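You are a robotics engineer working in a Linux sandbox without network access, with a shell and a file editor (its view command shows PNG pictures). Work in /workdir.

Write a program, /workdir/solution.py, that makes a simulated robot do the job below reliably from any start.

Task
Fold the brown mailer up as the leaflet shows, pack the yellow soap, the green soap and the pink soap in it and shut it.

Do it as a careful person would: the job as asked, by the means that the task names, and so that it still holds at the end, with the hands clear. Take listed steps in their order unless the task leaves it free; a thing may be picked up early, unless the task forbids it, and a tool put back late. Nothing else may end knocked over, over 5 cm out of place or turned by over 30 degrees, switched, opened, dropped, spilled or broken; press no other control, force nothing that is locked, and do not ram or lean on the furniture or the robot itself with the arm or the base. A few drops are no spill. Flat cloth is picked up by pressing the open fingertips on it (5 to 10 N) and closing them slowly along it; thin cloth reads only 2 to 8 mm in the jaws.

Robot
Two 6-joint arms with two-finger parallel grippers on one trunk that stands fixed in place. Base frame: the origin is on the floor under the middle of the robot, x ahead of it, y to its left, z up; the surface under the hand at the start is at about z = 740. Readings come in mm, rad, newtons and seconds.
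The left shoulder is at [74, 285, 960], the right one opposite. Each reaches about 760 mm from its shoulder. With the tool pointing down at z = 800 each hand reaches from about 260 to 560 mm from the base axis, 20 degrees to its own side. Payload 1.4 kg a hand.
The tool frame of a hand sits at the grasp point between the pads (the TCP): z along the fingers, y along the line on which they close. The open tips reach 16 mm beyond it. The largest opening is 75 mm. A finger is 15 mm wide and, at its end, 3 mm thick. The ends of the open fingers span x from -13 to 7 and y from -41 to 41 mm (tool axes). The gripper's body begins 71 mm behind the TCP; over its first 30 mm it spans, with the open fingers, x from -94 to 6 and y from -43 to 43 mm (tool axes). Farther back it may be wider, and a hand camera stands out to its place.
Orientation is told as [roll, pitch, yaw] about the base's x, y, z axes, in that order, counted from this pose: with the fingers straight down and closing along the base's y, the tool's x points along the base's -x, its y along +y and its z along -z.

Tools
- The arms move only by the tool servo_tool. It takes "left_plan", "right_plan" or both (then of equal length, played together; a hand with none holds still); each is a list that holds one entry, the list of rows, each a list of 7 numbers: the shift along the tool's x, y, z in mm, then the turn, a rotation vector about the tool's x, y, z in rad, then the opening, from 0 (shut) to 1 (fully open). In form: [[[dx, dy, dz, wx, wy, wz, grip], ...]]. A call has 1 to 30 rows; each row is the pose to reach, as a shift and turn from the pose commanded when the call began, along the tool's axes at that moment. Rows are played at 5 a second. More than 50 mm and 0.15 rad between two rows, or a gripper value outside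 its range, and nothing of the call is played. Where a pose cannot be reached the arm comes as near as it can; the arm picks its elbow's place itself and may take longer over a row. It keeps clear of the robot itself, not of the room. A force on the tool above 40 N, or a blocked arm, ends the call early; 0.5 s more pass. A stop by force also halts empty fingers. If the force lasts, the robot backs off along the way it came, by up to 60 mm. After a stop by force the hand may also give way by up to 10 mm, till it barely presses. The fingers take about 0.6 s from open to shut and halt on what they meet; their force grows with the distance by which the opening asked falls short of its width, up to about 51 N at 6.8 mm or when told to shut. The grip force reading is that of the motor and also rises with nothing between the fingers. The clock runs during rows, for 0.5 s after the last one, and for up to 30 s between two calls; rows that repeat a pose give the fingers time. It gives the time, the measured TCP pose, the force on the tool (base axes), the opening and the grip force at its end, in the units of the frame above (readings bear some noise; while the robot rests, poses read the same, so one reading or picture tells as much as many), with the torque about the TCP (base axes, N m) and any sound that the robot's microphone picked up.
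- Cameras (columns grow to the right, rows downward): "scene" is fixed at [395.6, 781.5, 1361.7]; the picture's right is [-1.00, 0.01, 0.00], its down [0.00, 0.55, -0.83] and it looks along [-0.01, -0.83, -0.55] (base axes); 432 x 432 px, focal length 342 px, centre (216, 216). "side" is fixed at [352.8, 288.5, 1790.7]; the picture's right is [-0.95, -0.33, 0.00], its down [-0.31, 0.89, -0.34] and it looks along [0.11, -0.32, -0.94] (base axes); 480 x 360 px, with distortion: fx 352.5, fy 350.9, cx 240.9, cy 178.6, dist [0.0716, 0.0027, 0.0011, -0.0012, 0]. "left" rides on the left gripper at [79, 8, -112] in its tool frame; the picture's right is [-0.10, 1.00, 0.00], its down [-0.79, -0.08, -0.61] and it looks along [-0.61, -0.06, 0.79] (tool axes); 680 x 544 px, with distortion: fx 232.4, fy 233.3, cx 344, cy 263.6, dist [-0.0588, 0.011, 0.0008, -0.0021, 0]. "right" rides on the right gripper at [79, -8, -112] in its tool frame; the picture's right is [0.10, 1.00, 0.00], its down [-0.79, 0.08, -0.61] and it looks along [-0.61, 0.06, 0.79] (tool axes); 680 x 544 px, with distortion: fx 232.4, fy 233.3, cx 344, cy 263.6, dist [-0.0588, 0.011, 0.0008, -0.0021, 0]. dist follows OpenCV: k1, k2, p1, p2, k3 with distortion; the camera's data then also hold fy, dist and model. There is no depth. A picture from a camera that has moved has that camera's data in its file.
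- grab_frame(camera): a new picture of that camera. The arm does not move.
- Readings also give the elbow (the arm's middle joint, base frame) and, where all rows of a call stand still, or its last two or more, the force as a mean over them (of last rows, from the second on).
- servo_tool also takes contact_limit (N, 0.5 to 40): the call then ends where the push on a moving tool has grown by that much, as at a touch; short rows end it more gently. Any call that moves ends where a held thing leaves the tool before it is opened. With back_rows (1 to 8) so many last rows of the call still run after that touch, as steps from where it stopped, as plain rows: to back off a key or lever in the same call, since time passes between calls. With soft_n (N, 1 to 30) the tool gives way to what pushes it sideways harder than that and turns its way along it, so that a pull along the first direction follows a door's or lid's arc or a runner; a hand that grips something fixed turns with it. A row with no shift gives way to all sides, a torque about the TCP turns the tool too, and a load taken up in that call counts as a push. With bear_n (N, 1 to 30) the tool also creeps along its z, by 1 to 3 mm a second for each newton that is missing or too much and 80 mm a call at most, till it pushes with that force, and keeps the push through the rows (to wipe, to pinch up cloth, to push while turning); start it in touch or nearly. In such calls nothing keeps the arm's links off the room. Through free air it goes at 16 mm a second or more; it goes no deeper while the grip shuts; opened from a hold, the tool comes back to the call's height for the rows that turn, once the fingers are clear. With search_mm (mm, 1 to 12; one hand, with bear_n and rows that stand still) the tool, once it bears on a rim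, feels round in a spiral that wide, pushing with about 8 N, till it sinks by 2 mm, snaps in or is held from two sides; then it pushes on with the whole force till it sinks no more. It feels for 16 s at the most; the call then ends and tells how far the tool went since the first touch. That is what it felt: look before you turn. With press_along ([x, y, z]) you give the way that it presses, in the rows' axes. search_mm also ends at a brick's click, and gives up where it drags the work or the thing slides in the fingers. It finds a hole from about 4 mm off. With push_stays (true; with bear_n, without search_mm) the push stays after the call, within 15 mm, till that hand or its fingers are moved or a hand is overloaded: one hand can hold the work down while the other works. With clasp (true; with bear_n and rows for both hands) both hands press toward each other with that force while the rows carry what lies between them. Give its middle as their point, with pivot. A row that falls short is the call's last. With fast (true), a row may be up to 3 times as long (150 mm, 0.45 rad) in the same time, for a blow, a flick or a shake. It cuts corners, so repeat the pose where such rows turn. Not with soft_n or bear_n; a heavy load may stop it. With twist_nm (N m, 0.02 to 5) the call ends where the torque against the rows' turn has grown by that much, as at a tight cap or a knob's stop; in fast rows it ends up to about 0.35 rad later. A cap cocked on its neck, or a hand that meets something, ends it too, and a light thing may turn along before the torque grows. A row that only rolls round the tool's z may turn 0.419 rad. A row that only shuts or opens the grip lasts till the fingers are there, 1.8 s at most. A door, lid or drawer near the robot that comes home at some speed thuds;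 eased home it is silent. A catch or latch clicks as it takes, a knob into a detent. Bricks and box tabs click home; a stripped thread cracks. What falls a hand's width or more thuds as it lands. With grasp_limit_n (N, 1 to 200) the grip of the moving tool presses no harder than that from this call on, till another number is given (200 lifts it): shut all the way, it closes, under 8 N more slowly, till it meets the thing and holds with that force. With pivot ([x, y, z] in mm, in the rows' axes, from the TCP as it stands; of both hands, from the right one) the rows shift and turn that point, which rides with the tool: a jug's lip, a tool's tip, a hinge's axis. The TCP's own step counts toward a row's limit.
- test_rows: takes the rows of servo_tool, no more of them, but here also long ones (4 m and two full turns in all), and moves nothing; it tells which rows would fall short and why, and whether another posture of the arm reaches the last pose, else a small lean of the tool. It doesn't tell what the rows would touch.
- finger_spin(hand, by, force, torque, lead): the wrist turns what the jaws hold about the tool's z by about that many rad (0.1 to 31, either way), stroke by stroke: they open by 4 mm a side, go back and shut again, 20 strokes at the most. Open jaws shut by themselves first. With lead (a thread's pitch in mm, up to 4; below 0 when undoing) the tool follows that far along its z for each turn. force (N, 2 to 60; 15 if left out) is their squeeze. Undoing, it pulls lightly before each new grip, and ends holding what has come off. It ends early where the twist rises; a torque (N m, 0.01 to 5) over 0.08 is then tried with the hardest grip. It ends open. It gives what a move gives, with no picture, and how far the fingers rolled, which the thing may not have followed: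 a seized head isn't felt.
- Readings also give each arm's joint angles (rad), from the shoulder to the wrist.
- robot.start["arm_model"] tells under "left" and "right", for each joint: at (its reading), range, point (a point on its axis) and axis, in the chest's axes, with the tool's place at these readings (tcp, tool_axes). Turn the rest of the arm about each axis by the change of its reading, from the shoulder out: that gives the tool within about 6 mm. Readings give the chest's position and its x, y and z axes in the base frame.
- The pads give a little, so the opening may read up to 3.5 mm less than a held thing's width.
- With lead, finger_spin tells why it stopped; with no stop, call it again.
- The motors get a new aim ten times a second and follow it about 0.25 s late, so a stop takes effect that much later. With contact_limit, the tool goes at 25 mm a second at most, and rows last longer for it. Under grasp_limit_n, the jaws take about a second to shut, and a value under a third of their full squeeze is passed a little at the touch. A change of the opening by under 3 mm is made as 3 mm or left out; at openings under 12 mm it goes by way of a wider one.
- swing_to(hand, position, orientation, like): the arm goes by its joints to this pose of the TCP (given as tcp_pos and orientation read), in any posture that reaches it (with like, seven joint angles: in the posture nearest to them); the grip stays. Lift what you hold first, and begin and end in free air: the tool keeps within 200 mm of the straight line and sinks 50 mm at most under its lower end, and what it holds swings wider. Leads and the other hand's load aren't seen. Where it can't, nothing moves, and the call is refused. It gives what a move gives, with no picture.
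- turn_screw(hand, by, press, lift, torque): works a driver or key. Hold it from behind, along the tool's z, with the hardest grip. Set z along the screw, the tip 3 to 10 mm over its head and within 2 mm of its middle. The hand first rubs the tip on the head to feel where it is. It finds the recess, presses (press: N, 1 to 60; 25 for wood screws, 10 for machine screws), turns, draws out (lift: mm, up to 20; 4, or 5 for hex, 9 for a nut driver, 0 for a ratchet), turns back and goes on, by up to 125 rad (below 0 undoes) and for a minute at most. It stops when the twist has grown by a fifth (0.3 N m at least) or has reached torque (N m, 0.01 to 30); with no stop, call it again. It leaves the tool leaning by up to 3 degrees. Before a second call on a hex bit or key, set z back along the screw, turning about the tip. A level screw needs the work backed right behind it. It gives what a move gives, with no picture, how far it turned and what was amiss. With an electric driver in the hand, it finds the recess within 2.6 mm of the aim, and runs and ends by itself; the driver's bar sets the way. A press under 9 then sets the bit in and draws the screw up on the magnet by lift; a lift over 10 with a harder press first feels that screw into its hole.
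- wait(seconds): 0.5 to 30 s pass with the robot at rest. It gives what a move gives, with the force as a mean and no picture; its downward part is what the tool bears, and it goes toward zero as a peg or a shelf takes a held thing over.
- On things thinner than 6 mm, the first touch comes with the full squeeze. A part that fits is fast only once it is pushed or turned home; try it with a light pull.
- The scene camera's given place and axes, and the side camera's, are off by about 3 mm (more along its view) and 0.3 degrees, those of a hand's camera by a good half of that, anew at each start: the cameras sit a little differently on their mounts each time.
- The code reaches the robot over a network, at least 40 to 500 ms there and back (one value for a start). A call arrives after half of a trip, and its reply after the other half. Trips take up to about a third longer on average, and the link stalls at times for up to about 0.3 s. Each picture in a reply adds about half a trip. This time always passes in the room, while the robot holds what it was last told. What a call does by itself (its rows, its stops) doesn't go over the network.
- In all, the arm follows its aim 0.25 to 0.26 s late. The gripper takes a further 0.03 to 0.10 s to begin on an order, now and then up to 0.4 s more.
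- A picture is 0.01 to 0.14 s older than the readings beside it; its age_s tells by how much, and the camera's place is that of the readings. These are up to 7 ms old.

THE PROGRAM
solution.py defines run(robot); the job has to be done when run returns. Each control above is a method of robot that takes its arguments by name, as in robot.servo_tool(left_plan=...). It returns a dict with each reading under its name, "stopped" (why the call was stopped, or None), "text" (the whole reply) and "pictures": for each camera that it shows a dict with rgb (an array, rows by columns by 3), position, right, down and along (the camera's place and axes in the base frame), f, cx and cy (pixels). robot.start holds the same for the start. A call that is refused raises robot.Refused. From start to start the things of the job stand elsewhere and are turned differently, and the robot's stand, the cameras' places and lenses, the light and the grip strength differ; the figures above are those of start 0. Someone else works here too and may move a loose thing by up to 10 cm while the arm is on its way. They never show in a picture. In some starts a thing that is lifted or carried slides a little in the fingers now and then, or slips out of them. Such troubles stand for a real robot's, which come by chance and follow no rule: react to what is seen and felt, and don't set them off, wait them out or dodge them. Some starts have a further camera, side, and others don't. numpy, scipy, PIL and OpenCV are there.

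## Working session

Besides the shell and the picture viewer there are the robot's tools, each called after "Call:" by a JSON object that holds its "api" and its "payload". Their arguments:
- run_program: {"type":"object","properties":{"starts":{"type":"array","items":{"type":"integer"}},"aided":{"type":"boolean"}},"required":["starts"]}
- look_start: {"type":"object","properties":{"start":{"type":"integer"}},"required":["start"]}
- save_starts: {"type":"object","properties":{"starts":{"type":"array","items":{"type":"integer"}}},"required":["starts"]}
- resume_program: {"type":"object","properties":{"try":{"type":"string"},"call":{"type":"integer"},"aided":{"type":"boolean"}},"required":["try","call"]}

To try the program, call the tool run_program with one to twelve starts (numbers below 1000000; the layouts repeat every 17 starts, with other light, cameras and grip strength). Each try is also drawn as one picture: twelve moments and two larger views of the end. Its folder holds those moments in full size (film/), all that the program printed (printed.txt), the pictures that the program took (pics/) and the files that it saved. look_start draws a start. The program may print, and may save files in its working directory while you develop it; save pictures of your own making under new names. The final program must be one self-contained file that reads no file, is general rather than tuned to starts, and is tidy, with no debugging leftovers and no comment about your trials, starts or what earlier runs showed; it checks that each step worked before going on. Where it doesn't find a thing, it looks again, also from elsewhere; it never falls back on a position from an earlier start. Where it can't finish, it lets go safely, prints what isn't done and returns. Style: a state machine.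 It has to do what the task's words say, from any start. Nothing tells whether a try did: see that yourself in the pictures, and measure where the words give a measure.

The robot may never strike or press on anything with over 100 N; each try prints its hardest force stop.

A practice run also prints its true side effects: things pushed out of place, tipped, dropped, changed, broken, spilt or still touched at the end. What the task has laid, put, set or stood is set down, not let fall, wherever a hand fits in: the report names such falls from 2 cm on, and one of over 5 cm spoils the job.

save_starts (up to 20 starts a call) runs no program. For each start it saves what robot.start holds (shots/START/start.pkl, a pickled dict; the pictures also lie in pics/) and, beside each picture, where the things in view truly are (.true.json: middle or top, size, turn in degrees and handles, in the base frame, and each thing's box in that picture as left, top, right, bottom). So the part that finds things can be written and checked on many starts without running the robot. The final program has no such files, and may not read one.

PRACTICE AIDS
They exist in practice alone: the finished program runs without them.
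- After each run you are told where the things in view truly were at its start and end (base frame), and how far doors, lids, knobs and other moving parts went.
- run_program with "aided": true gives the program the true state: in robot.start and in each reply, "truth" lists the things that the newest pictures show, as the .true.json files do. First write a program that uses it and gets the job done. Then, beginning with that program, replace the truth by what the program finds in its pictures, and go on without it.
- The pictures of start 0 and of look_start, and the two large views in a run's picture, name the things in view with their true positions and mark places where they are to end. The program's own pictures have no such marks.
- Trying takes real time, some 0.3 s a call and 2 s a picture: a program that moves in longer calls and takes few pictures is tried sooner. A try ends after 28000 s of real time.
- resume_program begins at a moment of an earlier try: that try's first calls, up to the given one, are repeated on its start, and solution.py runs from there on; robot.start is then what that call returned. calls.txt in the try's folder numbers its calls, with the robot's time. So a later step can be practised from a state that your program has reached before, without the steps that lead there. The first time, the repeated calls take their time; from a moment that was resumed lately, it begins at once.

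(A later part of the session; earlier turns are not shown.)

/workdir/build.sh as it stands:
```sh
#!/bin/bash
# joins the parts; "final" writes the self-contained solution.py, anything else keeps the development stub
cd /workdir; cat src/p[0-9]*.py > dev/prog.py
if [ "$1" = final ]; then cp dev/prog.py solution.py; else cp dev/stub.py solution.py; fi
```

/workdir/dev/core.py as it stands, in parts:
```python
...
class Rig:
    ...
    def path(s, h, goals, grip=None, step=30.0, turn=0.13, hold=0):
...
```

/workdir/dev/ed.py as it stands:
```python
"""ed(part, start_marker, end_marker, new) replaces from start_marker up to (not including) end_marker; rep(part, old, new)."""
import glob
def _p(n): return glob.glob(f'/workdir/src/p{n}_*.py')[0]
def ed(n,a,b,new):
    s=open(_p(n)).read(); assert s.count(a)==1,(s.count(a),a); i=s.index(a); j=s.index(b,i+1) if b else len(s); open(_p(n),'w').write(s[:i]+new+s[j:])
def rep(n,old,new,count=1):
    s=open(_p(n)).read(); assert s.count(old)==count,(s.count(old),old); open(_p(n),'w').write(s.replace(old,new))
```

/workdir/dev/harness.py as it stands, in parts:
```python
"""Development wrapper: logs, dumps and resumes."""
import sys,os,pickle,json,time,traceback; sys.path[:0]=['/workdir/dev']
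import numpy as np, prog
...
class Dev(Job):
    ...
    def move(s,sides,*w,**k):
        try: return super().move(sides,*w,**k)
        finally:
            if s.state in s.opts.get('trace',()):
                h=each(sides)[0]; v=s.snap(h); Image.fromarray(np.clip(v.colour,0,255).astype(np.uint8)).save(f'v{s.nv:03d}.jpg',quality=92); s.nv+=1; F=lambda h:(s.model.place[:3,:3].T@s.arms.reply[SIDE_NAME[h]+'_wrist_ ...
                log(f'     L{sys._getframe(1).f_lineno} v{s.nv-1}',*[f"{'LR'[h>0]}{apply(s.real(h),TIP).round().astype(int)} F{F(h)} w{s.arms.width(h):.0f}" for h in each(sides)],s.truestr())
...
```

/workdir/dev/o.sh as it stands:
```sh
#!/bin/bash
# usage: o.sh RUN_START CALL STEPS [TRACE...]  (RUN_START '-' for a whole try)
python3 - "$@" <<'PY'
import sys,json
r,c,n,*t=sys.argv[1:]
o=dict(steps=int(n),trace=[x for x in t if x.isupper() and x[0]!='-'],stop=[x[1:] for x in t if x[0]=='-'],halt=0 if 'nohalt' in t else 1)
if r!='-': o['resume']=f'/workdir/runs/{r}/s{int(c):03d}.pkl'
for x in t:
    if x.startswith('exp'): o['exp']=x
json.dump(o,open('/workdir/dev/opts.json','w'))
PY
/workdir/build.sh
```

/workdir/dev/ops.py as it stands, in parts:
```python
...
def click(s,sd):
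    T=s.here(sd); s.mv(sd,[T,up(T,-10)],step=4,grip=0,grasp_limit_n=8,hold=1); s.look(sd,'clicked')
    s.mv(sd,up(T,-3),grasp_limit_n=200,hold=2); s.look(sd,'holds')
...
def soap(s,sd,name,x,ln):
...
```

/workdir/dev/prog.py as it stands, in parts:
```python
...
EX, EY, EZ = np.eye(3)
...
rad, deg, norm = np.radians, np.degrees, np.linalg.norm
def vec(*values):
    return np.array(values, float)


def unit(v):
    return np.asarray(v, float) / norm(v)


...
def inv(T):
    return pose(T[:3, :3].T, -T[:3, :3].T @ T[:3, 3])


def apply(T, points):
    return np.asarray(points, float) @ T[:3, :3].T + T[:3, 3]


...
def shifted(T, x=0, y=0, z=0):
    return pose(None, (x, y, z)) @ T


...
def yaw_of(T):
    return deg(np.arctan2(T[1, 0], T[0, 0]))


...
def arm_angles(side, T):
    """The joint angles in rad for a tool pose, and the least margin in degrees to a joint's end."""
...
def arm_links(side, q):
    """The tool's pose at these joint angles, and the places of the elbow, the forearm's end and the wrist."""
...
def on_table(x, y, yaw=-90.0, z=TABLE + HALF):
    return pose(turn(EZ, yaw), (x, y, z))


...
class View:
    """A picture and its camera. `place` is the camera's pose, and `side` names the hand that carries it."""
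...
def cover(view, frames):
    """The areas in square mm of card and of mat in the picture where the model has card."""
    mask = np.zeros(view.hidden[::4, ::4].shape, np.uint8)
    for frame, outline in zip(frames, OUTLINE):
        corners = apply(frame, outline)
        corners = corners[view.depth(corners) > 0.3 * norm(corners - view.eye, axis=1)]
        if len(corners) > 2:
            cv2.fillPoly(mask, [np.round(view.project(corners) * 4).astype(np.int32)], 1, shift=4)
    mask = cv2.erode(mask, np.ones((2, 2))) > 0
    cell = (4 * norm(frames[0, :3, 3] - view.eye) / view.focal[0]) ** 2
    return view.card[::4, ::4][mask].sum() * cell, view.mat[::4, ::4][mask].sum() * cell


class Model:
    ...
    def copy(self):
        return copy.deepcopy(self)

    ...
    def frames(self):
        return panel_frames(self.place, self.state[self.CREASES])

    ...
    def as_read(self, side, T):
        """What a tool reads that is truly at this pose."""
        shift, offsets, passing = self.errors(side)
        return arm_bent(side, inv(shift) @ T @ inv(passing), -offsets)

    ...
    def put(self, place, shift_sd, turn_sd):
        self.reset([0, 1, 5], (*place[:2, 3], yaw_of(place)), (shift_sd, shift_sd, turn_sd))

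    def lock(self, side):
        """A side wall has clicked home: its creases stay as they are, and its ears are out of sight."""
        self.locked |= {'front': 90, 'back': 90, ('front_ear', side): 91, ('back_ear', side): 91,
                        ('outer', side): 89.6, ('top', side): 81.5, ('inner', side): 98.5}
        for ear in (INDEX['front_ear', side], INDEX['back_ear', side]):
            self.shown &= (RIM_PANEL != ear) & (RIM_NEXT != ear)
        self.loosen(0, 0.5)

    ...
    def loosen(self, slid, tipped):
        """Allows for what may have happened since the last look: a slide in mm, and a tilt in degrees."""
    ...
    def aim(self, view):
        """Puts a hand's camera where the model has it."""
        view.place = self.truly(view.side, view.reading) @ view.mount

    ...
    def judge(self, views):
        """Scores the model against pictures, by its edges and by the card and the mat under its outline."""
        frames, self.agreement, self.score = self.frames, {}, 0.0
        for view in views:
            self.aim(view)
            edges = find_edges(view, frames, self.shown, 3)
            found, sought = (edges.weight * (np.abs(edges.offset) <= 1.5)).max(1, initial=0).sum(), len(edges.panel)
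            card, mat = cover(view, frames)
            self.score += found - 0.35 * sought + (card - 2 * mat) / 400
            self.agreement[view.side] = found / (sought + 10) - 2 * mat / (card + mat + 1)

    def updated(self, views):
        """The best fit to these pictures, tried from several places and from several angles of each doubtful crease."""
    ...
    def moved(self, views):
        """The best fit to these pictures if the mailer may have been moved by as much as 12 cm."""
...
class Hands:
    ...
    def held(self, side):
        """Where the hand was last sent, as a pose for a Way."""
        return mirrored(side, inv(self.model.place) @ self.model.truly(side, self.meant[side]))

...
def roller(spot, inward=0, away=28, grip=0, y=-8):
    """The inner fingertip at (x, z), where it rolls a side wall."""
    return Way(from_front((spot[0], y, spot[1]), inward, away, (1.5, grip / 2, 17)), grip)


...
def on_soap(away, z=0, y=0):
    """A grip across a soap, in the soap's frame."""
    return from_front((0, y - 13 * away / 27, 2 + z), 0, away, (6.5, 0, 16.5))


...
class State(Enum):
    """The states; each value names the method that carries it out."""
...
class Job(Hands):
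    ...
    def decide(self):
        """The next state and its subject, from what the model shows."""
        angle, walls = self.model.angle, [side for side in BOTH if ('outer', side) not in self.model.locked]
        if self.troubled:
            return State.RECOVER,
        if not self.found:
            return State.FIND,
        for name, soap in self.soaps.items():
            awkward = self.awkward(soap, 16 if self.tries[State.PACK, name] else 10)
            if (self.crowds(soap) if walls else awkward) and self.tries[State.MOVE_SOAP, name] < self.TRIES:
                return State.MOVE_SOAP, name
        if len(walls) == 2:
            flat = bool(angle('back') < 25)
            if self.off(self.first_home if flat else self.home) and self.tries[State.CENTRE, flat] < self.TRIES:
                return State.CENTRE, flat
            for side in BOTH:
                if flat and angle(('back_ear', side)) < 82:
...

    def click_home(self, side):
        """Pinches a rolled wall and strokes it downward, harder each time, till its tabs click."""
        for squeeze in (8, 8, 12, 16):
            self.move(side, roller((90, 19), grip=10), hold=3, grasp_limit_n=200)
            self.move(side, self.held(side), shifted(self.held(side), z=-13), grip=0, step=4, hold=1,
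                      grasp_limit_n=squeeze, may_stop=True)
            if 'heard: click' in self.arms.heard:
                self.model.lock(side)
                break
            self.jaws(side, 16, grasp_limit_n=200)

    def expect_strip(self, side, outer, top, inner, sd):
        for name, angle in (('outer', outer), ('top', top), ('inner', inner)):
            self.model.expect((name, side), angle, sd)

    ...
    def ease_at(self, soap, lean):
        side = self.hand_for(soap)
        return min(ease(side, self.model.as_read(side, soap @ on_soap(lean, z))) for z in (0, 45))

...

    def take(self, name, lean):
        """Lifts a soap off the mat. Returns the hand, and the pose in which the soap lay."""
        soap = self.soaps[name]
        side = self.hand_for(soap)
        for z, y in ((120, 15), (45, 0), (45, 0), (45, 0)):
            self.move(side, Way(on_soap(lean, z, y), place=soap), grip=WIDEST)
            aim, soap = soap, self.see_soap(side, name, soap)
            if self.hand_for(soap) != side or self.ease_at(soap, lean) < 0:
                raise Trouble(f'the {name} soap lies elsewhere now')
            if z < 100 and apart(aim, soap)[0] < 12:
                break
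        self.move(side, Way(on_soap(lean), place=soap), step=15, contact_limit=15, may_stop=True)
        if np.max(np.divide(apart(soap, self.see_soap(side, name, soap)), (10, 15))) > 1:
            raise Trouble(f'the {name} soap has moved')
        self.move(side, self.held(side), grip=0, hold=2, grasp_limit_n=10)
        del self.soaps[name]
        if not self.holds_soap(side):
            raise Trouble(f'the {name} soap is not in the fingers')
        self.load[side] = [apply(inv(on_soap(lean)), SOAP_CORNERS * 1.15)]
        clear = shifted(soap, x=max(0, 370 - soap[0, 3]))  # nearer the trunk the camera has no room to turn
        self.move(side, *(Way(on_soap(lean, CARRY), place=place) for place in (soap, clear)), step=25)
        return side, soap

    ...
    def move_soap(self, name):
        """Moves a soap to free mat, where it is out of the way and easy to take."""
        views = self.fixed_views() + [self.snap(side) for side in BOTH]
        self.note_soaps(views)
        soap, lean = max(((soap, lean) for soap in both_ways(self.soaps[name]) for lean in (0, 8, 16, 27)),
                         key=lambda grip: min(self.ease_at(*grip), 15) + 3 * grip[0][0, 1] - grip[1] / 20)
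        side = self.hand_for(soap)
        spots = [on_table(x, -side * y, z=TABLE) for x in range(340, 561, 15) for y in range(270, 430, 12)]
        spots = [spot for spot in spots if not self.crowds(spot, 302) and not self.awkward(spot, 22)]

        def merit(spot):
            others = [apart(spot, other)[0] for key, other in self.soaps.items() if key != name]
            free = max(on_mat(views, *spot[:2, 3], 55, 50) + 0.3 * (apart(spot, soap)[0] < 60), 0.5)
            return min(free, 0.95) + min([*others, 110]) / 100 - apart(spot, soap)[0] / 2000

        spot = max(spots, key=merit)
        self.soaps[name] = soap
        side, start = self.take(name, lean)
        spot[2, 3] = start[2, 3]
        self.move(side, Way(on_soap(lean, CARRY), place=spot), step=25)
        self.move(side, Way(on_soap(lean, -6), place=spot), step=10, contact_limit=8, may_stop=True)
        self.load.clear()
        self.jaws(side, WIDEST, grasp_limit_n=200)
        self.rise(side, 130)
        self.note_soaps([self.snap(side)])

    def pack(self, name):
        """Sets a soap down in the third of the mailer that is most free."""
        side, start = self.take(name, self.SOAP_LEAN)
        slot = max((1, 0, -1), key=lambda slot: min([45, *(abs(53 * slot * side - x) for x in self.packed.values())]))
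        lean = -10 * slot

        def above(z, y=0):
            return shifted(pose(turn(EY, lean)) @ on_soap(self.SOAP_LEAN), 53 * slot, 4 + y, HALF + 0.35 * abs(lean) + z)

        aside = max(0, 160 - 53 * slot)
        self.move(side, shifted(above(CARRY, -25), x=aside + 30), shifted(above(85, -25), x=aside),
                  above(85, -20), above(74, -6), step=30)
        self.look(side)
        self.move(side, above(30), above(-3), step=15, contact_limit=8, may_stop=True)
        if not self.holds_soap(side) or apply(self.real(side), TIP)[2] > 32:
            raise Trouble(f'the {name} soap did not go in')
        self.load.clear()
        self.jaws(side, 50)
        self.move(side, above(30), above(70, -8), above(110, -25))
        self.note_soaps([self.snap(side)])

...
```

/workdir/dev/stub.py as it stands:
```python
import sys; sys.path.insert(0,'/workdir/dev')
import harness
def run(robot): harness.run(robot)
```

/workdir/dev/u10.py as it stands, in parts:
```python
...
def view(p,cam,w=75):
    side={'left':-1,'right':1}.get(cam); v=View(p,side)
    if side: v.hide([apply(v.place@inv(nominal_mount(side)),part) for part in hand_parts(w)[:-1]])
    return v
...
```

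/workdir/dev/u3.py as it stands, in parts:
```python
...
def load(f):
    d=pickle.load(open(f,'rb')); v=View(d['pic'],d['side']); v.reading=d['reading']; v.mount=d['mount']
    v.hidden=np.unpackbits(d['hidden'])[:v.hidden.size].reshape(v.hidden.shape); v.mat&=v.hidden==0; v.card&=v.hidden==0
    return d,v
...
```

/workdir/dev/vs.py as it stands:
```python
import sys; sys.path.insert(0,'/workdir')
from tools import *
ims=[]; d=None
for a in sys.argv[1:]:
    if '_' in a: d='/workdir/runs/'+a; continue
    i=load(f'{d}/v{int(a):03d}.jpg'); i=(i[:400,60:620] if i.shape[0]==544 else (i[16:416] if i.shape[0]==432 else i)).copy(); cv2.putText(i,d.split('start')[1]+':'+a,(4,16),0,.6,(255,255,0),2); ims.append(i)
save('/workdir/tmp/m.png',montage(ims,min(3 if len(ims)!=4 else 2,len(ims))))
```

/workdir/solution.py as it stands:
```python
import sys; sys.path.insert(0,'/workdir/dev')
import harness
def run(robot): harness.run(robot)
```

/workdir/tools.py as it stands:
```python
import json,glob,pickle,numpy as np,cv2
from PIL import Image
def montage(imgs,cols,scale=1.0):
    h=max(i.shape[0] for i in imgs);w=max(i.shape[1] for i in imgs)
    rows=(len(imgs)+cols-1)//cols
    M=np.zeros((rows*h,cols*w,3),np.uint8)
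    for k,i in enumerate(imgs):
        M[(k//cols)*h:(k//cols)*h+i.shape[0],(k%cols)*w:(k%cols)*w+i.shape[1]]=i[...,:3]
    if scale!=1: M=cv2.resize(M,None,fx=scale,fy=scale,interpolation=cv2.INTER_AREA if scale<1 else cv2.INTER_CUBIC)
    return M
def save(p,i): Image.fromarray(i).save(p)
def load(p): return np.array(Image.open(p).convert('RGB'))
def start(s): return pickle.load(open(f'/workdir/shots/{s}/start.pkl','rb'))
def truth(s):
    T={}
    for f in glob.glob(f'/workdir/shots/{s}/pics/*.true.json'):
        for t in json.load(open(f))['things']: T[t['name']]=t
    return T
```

```bash
cd /workdir; cat > /tmp/e1.py <<'E'
import sys; sys.path.insert(0,'/workdir/dev')
from ed import *
ed(6,"    def click_home","    def expect_strip",'''    def click_home(self, side):
        """Pinches a rolled wall and strokes it downward, harder each time, till its tabs click."""
        for squeeze in (8, 9, 12, 14):
            if 'heard: click' not in self.arms.heard:
                self.move(side, roller((90, 22), grip=14), grip=14, hold=1, grasp_limit_n=200, may_stop=True)
                self.move(side, self.held(side), grip=0, hold=3, grasp_limit_n=squeeze)
                self.move(side, shifted(self.held(side), z=-13), step=4, hold=1, may_stop=True)
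        if 'heard: click' in self.arms.heard:
            self.model.lock(side)

''')
E
python3 /tmp/e1.py; cat dev/harness.py; tail -n 12 runs/107_start5/log.txt; tail -n 14 runs/107_start6/log.txt
```

```text
"""Development wrapper: logs, dumps and resumes."""
import sys,os,pickle,json,time,traceback; sys.path[:0]=['/workdir/dev']
import numpy as np, prog
from prog import *
from PIL import Image
np.set_printoptions(precision=1,suppress=True,linewidth=200)
TN={'front wall':'front','back wall':'back','lid':'lid','tuck flap':'tuck'}
for s_,k_ in (('left',-1),('right',1)):
    for a_,b_ in (('front ear','front_ear'),('back ear','back_ear'),('lid wing','wing'),('outer wall','outer'),('wall top','top'),('inner wall','inner')): TN[s_+' '+a_]=(b_,k_)
def short(k): return k if isinstance(k,str) else {'front_ear':'fe','back_ear':'be','wing':'w','outer':'o','top':'t','inner':'i'}[k[0]]+'LR'[k[1]>0]
def log(*a):
    with open('log.txt','a') as f: print(*a,file=f)
def overlay(v,m):
    m.aim(v); im=np.clip(v.colour,0,255).astype(np.uint8); e=find_edges(v,m.frames,m.shown,3)
    for p,g in zip(e.pixel,(e.weight*(abs(e.offset)<=1.5)).max(1,initial=0)): im[int(round(p[1])),int(round(p[0]))]=(0,255,0) if g>.3 else (255,0,0)
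    return im
class Spy:
    def __init__(s,robot): s.r=robot; s.start=robot.start; s.Refused=robot.Refused; s.n=0; s.truth={}; s.true={}
    def __getattr__(s,name):
        def f(**k):
            s.n+=1; r=getattr(s.r,name)(**k)
            if 'truth' in r:
                s.truth={t['name'].replace('brown mailer ',''):t for t in r['truth']}
                s.true={TN[n]:t['now'] for n,t in s.truth.items() if n in TN}
            for line in r['text'].split('\n'):
                if not line.startswith(('stops so','left_','right_','time_s','chest','taken','left joints allow','right joints allow')) or 'short' in line: log('     >',s.n,line[:190])
            return r
        return f
class Dev(Job):
    nv=0; opts={}
    def ts(s,all=False):
        R=s.robot; m=R.truth.get('brown mailer'); out=''
        if m: out=f"box({m['centre'][0]:.0f},{m['centre'][1]:.0f},{m['yaw']:.0f})"+(f" tilt{m['tilt']}" if m['tilt'] else '')
        for n in INDEX:
            e=s.model.angle(n); t=R.true.get(n)
            if n=='floor': continue
            if t is None:
                if not R.true and abs(e)>3 and n not in s.model.locked: out+=f' {short(n)}~{e:.0f}'
            elif abs(e-t)>(7 if n in s.model.locked else 4): out+=f' {short(n)}={t:.0f}~{e:.0f}'
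            elif n not in s.model.locked and abs(t)>3 and (all or abs(t-s.told.get(n,0))>3): out+=f' {short(n)}={t:.0f}'
            if t is not None: s.told[n]=t
        return out
    def snap(s,side):
        pic=s.picture(SIDE_NAME[side]); v=s.view_of(pic,side); v.pic=pic; s.shots.append(v); return v
    def look(s,sides,**k):
        s.shots=[]; before=s.model.copy(); goal=dict(s.arms.goal)
        try: return super().look(sides,**k)
        finally:
            m=s.model; txt=''
            for v in s.shots:
                Image.fromarray(overlay(v,m)).save(f'v{s.nv:03d}.jpg',quality=92); h=v.side
                pickle.dump(dict(pic=v.pic,side=h,reading=v.reading,mount=v.mount,hidden=np.packbits(v.hidden),before=before,after=m,k=k,true=s.robot.true,box=s.robot.truth.get('brown mailer')),open(f'd{s.nv:03d}.pkl','wb'))
                jump=np.linalg.norm(apply(inv(m.place)@m.truly(h,v.reading),TIP)-apply(inv(before.place)@before.truly(h,v.reading),TIP))
                txt+=f" v{s.nv} {'LR'[h>0]}{apply(s.real(h),TIP).round().astype(int)} lag{np.linalg.norm(v.reading[:3,3]-goal[h][:3,3]):.0f} jump{jump:.0f}"; s.nv+=1
            log(f'  {sys._getframe(1).f_code.co_name[:14]}',txt,'ag'+'/'.join(f'{a*100:.0f}' for a in m.agreement.values())+f' st{m.strain:.0f}',s.ts(sys._getframe(1).f_code.co_name=='survey'))
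    def move(s,sides,*w,**k):
        try: return super().move(sides,*w,**k)
        finally:
            if s.state in s.opts.get('trace',()):
                h=each(sides)[0]; v=s.snap(h); Image.fromarray(np.clip(v.colour,0,255).astype(np.uint8)).save(f'v{s.nv:03d}.jpg',quality=92); s.nv+=1; F=lambda h:(s.model.place[:3,:3].T@s.arms.reply[SIDE_NAME[h]+'_wrist_force']*(h,1,1)).round().astype(int)
                log(f'     L{sys._getframe(1).f_lineno} v{s.nv-1}',*[f"{'LR'[h>0]}{apply(s.real(h),TIP).round().astype(int)} F{F(h)} w{s.arms.width(h):.0f}" for h in each(sides)],s.truestr())
    def truestr(s):
        R=s.robot; m=R.truth.get('brown mailer'); out=f"box({m['centre'][0]:.0f},{m['centre'][1]:.0f},{m['yaw']:.0f})"+(f" tilt{m['tilt']}" if m['tilt'] else '') if m else ''
        for n,t in R.true.items():
            if abs(t-s.told.get(n,0))>2: out+=f' {short(n)}={t:.0f}'; s.told[n]=t
        return out
    def carry_out(s,state,subject):
        d={k:v for k,v in s.__dict__.items() if k not in ('robot','shots')}; R=s.robot; s.arms.robot=None; s.tries[(state,*subject)]-=1
        pickle.dump(d,open(f's{R.n:03d}.pkl','wb')); s.arms.robot=R; s.tries[(state,*subject)]+=1; s.state=state.name
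        log(f"== {state.name} {subject} call {R.n} t={s.arms.reply['time_s']:.0f}")
        if state.name in s.opts.get('stop',()) or sum(s.tries.values())>s.n0+s.opts.get('steps',999): raise SystemExit
        super().carry_out(state,subject)
    def note_trouble(s,state,trouble):
        log('  !! TROUBLE',repr(sys.exc_info()[1]),[f.lineno for f in traceback.extract_tb(sys.exc_info()[2])][1:3])
        if s.opts.get('halt'): Image.fromarray(s.picture('scene')['rgb']).save(f'v{s.nv:03d}.jpg'); s.shots=[]; log('  ',s.truestr()); raise SystemExit
        super().note_trouble(state,trouble)
def run(robot):
    opts=json.load(open('/workdir/dev/opts.json')); R=Spy(robot); job=Dev.__new__(Dev); job.told={}; job.shots=[]; job.state=''
    if 'resume' in opts:
        job.__dict__.update(pickle.load(open(opts['resume'],'rb'))); job.robot=job.arms.robot=R; R.n=int(opts['resume'][-7:-4]); job.nv=0; job.told={}
        R.start=dict(pictures=dict.fromkeys(job.cams))
    else: job.__init__(R); job.cams=list(robot.start['pictures'])
    if 'resume' in opts: job.tries=Counter(); job.troubled=getattr(job,'troubled',False)
    job.opts=opts; job.n0=sum(job.tries.values())
    try:
        if 'exp' in opts: __import__(opts['exp']).go(job)
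        else: job.run(); log('END',job.decide())
    except SystemExit: log('stopped')
    except Exception: log(traceback.format_exc())
== FIND [] call 0 t=0
  find  v0 R[ 62 172 198] lag3 jump2 v1 L[219   3 199] lag2 jump9 ag90/87 st3 box(263,-22,-121)
  survey  v2 R[100 144 170] lag1 jump1 v3 L[173 -21 169] lag1 jump1 ag89/86 st1 box(263,-22,-121)
== CENTRE [True] call 14 t=14
  centre  v4 R[ 71 111  20] lag2 jump2 v5 L[181  21  21] lag2 jump2 ag89/88 st1 box(263,-22,-121)
  centre  v6 R[ 66 110   1] lag8 jump0 v7 L[175  21   1] lag11 jump0 ag89/88 st1 box(300,-23,-106)
  !! TROUBLE Trouble('the mailer is not as expected') [1399, 47]
   box(300,-23,-106)
stopped
     > 241 heard: click
  survey  v64 R[161 -22 171] lag2 jump2 v65 L[161 -29 171] lag1 jump3 ag65/57 st4 box(405,15,-92)
== MOVE_SOAP ['yellow'] call 249 t=426
     > 266 stopped in row 4 (left hand): the force on the tool changed by as much as was asked; the commanded pose now lies on the row's line, as far along as the tool got
  survey  v66 R[160 -24 170] lag2 jump0 v67 L[160 -27 171] lag1 jump1 ag63/56 st3 box(405,15,-92)
== PACK ['yellow'] call 274 t=461
  pack  v68 L[ 50 -14  79] lag3 jump3 ag62 st5 box(405,15,-92)
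     > 289 stopped in row 6 (left hand): the force on the tool changed by as much as was asked; the commanded pose now lies on the row's line, as far along as the tool got
  survey  v69 R[159 -21 170] lag0 jump2 v70 L[164 -27 169] lag2 jump3 ag63/56 st3 box(405,15,-92)
== PACK ['green'] call 297 t=497
     > 304 right hand out of reach, approached as far as the arm can: row 2 (row 2: the arm would meet the robot's body; short by 7.0 mm and 0.017 rad)
  !! TROUBLE Trouble('the green soap is not in the fingers') [1722, 1674]
   box(405,15,-92)
stopped
```

```bash
cd /workdir; cat > /tmp/t5.py <<'E'
import sys,pickle; sys.path.insert(0,'/workdir/dev')
from harness import *
for n in (6,7):
    d=pickle.load(open(f'/workdir/runs/107_start5/d{n:03d}.pkl','rb'))
    print(d['before'].state[:6],d['after'].state[:6],d['box']['centre'],d['box']['yaw'],d['k'], d['after'].agreement)
E
python3 /tmp/t5.py; python3 dev/vs.py 107_start5 4 7; ls runs/107_start5
```

```text
[336.8 -26.3 741.5  -0.    0.  -92.7] [336.8 -26.3 741.5   0.    0.  -92.7] [300.0, -23.0, 742.0] -106.0 {'free': False} {1: np.float64(0.8929004037767018), -1: np.float64(0.8838047886061764)}
[336.8 -26.3 741.5  -0.    0.  -92.7] [336.8 -26.3 741.5   0.    0.  -92.7] [300.0, -23.0, 742.0] -106.0 {'free': False} {1: np.float64(0.8929004037767018), -1: np.float64(0.8838047886061764)}
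calls.txt
d000.pkl
d001.pkl
d002.pkl
d003.pkl
d004.pkl
d005.pkl
d006.pkl
d007.pkl
film
film.png
log.txt
pics
printed.txt
s000.pkl
s014.pkl
solution.py
v000.jpg
v001.jpg
v002.jpg
v003.jpg
v004.jpg
v005.jpg
v006.jpg
v007.jpg
v008.jpg
```

View /workdir/tmp/m.png

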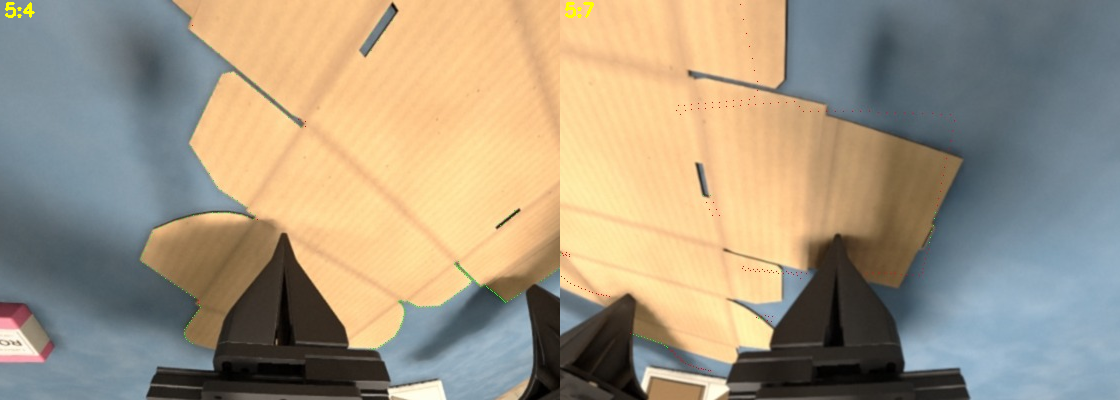

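```bash
cd /workdir; ./build.sh; cat > /tmp/t5.py <<'E'
import sys,pickle; sys.path.insert(0,'/workdir/dev')
from harness import *
def load(run,n):
    d=pickle.load(open(f'/workdir/runs/{run}/d{n:03d}.pkl','rb')); v=View(d['pic'],d['side']); v.reading,v.mount=d['reading'],d['mount']
    v.hidden=np.unpackbits(d['hidden'])[:v.hidden.size].reshape(v.hidden.shape)
    for m in (v.mat,v.card,v.pale): m&=v.hidden==0
    return d,v
(d,a),(d2,b)=load('107_start5',6),load('107_start5',7)
m=d['before'].copy(); m.loosen(3,.5); views=[a,b]
def show(t,x): print(t,x.state[:6],{k:round(v,2) for k,v in x.agreement.items()},round(x.score),round(x.strain))
show('upd',m.updated(views)); t=time.time(); show('moved',m.moved(views)); print(time.time()-t)
t=m.copy(); t.put(on_table(300,-23,-106),5,3); show('true',t.updated(views))
for v in views: m.aim(v)
fr=inv(m.place)@m.frames
for spot in [(300,-23,-106),(337,-26,-93),m.moved(views).state[[0,1,5]]]: print(spot,[np.round(cover(v,on_table(*spot)@fr)) for v in views])
E
python3 /tmp/t5.py; grep -n "" runs/107_start5/calls.txt | sed -n 14,30p | cut -c1-200
```

```text
upd [334.  -27.2 741.2  -0.1   0.3 -91.1] {1: np.float64(0.09), -1: np.float64(0.11)} 311 34
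moved [191.1 -67.8 741.5  -0.   -0.1 -70.8] {1: np.float64(0.11), -1: np.float64(0.08)} 398 4
1.9500203132629395
true [ 298.9  -22.1  741.5    0.1    0.1 -106.7] {1: np.float64(0.91), -1: np.float64(0.82)} 727 2
(300, -23, -106) [array([78567.,    38.]), array([114159.,     84.])]
(337, -26, -93) [array([63330.,  3627.]), array([116594.,   4794.])]
[191.1 -67.8 -70.8] [array([84056.,    31.]), array([103196.,     25.])]
14:14 14.4 s grab_frame
15:15 18.2 s servo_tool
16:16 19.4 s wait
17:17 19.6 s grab_frame
18:18 19.9 s grab_frame
19:19 22.1 s servo_tool
20:20 26.3 s servo_tool
21:21 27.5 s wait
22:22 27.6 s grab_frame
23:23 27.9 s grab_frame
24:24 32.8 s grab_frame
```

```bash
cd /workdir; cat > /tmp/e1.py <<'E'
import sys; sys.path.insert(0,'/workdir/dev')
from ed import *
rep(3,'''    """The areas in square mm of card and of mat in the picture where the model has card."""''','''    """How much card and how much mat a picture shows where the model has card, in cells of 4 by 4 pixels."""''')
rep(3,'''    cell = (4 * norm(frames[0, :3, 3] - view.eye) / view.focal[0]) ** 2
    return view.card[::4, ::4][mask].sum() * cell, view.mat[::4, ::4][mask].sum() * cell
''','''    return view.card[::4, ::4][mask].sum(), view.mat[::4, ::4][mask].sum()
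''')
rep(3,"(card - 2 * mat) / 400","(card - 2 * mat) / 35")
E
python3 /tmp/e1.py; ./build.sh; python3 /tmp/t5.py; cat dev/u14.py | head -40
```

```text
upd [334.  -27.2 741.2  -0.1   0.3 -91.1] {1: np.float64(0.09), -1: np.float64(0.11)} 274 34
moved [ 298.4  -21.7  741.5    0.1    0.1 -106.8] {1: np.float64(0.91), -1: np.float64(0.82)} 687 2
2.36436128616333
true [ 298.9  -22.1  741.5    0.1    0.1 -106.7] {1: np.float64(0.91), -1: np.float64(0.82)} 687 2
(300, -23, -106) [array([8353,    0]), array([6802,   19])]
(337, -26, -93) [array([7793,  455]), array([6564,  292])]
[ 298.4  -21.7 -106.8] [array([8270,    7]), array([6840,   22])]
import sys; sys.path[:0]=['/workdir/dev']
from prog import *
home=on_table(400,0); side=RIGHT; slot=1; lean=-10
def above(z,y=0): return home@shifted(pose(turn(EY, lean)) @ on_soap(27), 53*slot, 4+y, HALF+0.35*abs(lean)+z)
def worst(path):
    return min(ease(side,on_the_way(side,A,B,t)) for A,B in zip(path,path[1:]) for t in np.linspace(0,1,8))
res={k:[] for k in 'ABCD'}; cases=[]
for x in range(260,561,20):
  for y in range(280,440,25):
    for yaw in range(-170,0,15):
        soap=on_table(x,-y,yaw,TABLE)
        e=min(ease(side,soap@on_soap(27,z)) for z in (0,45))
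        if e<10: continue
        up=soap@on_soap(27,25); aside=shifted(above(25,-25),y=-137)
        cases.append((x,y,yaw,e))
        res['A'].append(worst([up,aside]))
        res['B'].append(worst([up,pose(up[:3,:3],aside[:3,3]),aside]))
        res['C'].append(worst([up,shifted(up,x=max(0,370-x)),aside]))
        res['D'].append(worst([up,on_table(400,-300,z=TABLE)@on_soap(27,25),aside]))
cases=np.array(cases); print(len(cases))
for k,v in res.items():
    v=np.array(v); print(k,(v<8).sum(),(v<3).sum(),v.min()); print(np.c_[cases,v][np.argsort(v)[:6]].round())
print(ease(side,aside),ease(side,above(85,-20)),ease(side,above(0)))
```

```bash
cd /workdir; cat > /tmp/t6.py <<'E'
import sys,pickle; sys.path.insert(0,'/workdir/dev')
from harness import *
d=pickle.load(open('/workdir/runs/107_start6/s297.pkl','rb')); m=d['model']; soap=d['soaps']['green']; print(soap[:3,3],yaw_of(soap))
def parts(side,T):
    q, margin = arm_angles(side, T)
    _, _, knee, wrist = arm_links(side, q)
    motor = wrist + 66 * unit(np.cross(np.cross(EZ, wrist - vec(60, -300 * side, 0)), knee - wrist))
    balls = np.array([knee, wrist, motor, *apply(T, [(88, -8 * side, -118), (-72, 45, -66), (-72, -45, -66)])])
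    gaps = norm(np.maximum(np.abs(balls - (0, 0, 866)) - (146, 420, 26), 0), axis=1) - (53, 37, 37, 21, 22, 22)
    return margin,gaps,balls
for z in (45,30,15,0):
    T=m.as_read(1,soap@on_soap(27,z)); mg,g,b=parts(1,T); print(z,T[:3,3],round(mg),g,b[g.argmin()])
print(m.state[m.STEADY[1]])
E
python3 /tmp/t6.py; grep -h "body" runs/*/log.txt | cut -c1-200 | tail -n 20; grep -n -i "plate\|body" dev/*.md 2>/dev/null | head
```

```text
[ 338.  -348.7  732.7] -97.38266873754083
45 [ 319.  -348.2  805.3] 19 [108.9 106.9 172.1  14.7 182.7 169.9] [ 181.7 -335.4  857.5]
30 [ 319.1 -348.4  790.4] 17 [ 96.3  99.6 164.6  14.8 182.6 169.8] [ 181.8 -335.7  842.6]
15 [ 319.2 -348.7  775.5] 16 [ 84.2  93.5 157.8  17.  182.7 169.9] [ 181.9 -336.   827.7]
0 [ 319.3 -349.   760.6] 16 [ 72.6  89.  152.1  24.1 182.8 170. ] [ 182.  -336.2  812.8]
[-0.1  0.3 -0.3  5.3 -0.6 -0.8 23.8 -1.8 -1.9]
   > right hand out of reach, approached as far as the arm can: row 1 (row 1: the arm would meet the robot's body; short by 14.0 mm and 0.0 rad)
   > right hand out of reach, approached as far as the arm can: row 1 (row 1: the arm would meet the robot's body; short by 22.0 mm and 0.07 rad)
   > right hand out of reach, approached as far as the arm can: row 4 (row 4: the arm would meet the robot's body; short by 7.0 mm and 0.087 rad)
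   > right hand out of reach, approached as far as the arm can: row 1 (row 1: the arm would meet the robot's body; short by 12.0 mm and 0.122 rad)
   > right hand out of reach, approached as far as the arm can: row 1 (row 1: the arm would meet the robot's body; short by 10.0 mm and 0.07 rad)
   > right hand out of reach, approached as far as the arm can: row 1 (row 1: the arm would meet the robot's body; short by 11.0 mm and 0.122 rad)
   > right hand out of reach, approached as far as the arm can: row 1 (row 1: the arm would meet the robot's body; short by 32.0 mm and 0.122 rad)
   > right hand out of reach, approached as far as the arm can: row 1 (row 1: the arm would meet the robot's body; short by 14.0 mm and 0.035 rad)
   > right hand out of reach, approached as far as the arm can: row 1 (row 1: the arm would meet the robot's body; short by 25.0 mm and 0.07 rad)
   > right hand out of reach, approached as far as the arm can: row 1 (row 1: the arm would meet the robot's body; short by 36.0 mm and 0.07 rad)
   > right hand out of reach, approached as far as the arm can: row 1 (row 1: the arm would meet the robot's body; short by 13.0 mm and 0.122 rad)
   > right hand out of reach, approached as far as the arm can: row 1 (row 1: the arm would meet the robot's body; short by 23.0 mm and 0.14 rad)
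   > right hand out of reach, approached as far as the arm can: row 1 (row 1: the arm would meet the robot's body; short by 9.0 mm and 0.017 rad)
   > right hand out of reach, approached as far as the arm can: row 4 (row 4: the arm would meet the robot's body; short by 3.0 mm and 0.0 rad)
   > right hand out of reach, approached as far as the arm can: row 1 (row 1: the arm would meet the robot's body; short by 10.0 mm and 0.035 rad)
   > right hand out of reach, approached as far as the arm can: row 1 (row 1: the arm would meet the robot's body; short by 13.0 mm and 0.07 rad)
   > left hand out of reach, approached as far as the arm can: row 6 (row 6: the arm would meet the robot's body; short by 5.0 mm and 0.017 rad)
     > 313 left hand out of reach, approached as far as the arm can: row 2 (row 2: the arm would meet the robot's body; short by 5.0 mm and 0.0 rad)
     > 363 right hand out of reach, approached as far as the arm can: row 2 (row 2: the arm would meet the robot's body; short by 19.0 mm and 0.052 rad)
     > 304 right hand out of reach, approached as far as the arm can: row 2 (row 2: the arm would meet the robot's body; short by 7.0 mm and 0.017 rad)
```

```bash
cd /workdir; grep -n -B2 -A2 "out of reach" runs/107_start4/log.txt | cut -c1-220; sed -n 155,160p runs/107_start4/calls.txt; cat > /tmp/e1.py <<'E'
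import sys; sys.path.insert(0,'/workdir/dev')
from ed import *
rep(6,'''    def take(self, name, lean):
        """Lifts a soap off the mat. Returns the hand, and the pose in which the soap lay."""''','''    def take(self, name, lean, margin):
        """Lifts a soap off the mat, if the arm has this margin there. Returns the hand, and where the soap lay."""''')
rep(6,"self.ease_at(soap, lean) < 0:","self.ease_at(soap, lean) < margin:")
rep(6,"self.take(name, lean)","self.take(name, lean, 0)")
rep(6,"self.take(name, self.SOAP_LEAN)","self.take(name, self.SOAP_LEAN, 10)")
rep(6,"16 if self.tries[State.PACK, name] else 10)","18 if self.tries[State.PACK, name] else 14)")
E
python3 /tmp/e1.py; dev/o.sh - 0 99
```

```text
35-  fold_front_ear  v42 R[ 84 -48  78] lag2 jump4 ag62 st4 box(411,-27,-88)
36-  fold_front_ear  v43 L[123 -89  71] lag3 jump3 ag72 st1 box(411,-27,-88)
37:     > 158 right hand out of reach, approached as far as the arm can: row 1 (row 1: the arm can't take that pose from this posture; short by 0.0 mm and 0.052 rad)
38-  survey  v44 R[159 -32 170] lag1 jump4 v45 L[161 -26 169] lag2 jump4 ag67/69 st4 box(412,-28,-88) feL=94 beL=90 feR=94 beR=90
39-== SIDE_WALL [1] call 164 t=307
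155 290.2 s servo_tool
156 296.1 s wait
157 298.3 s servo_tool
158 300.3 s servo_tool
159 301.5 s servo_tool
160 305.1 s servo_tool
```

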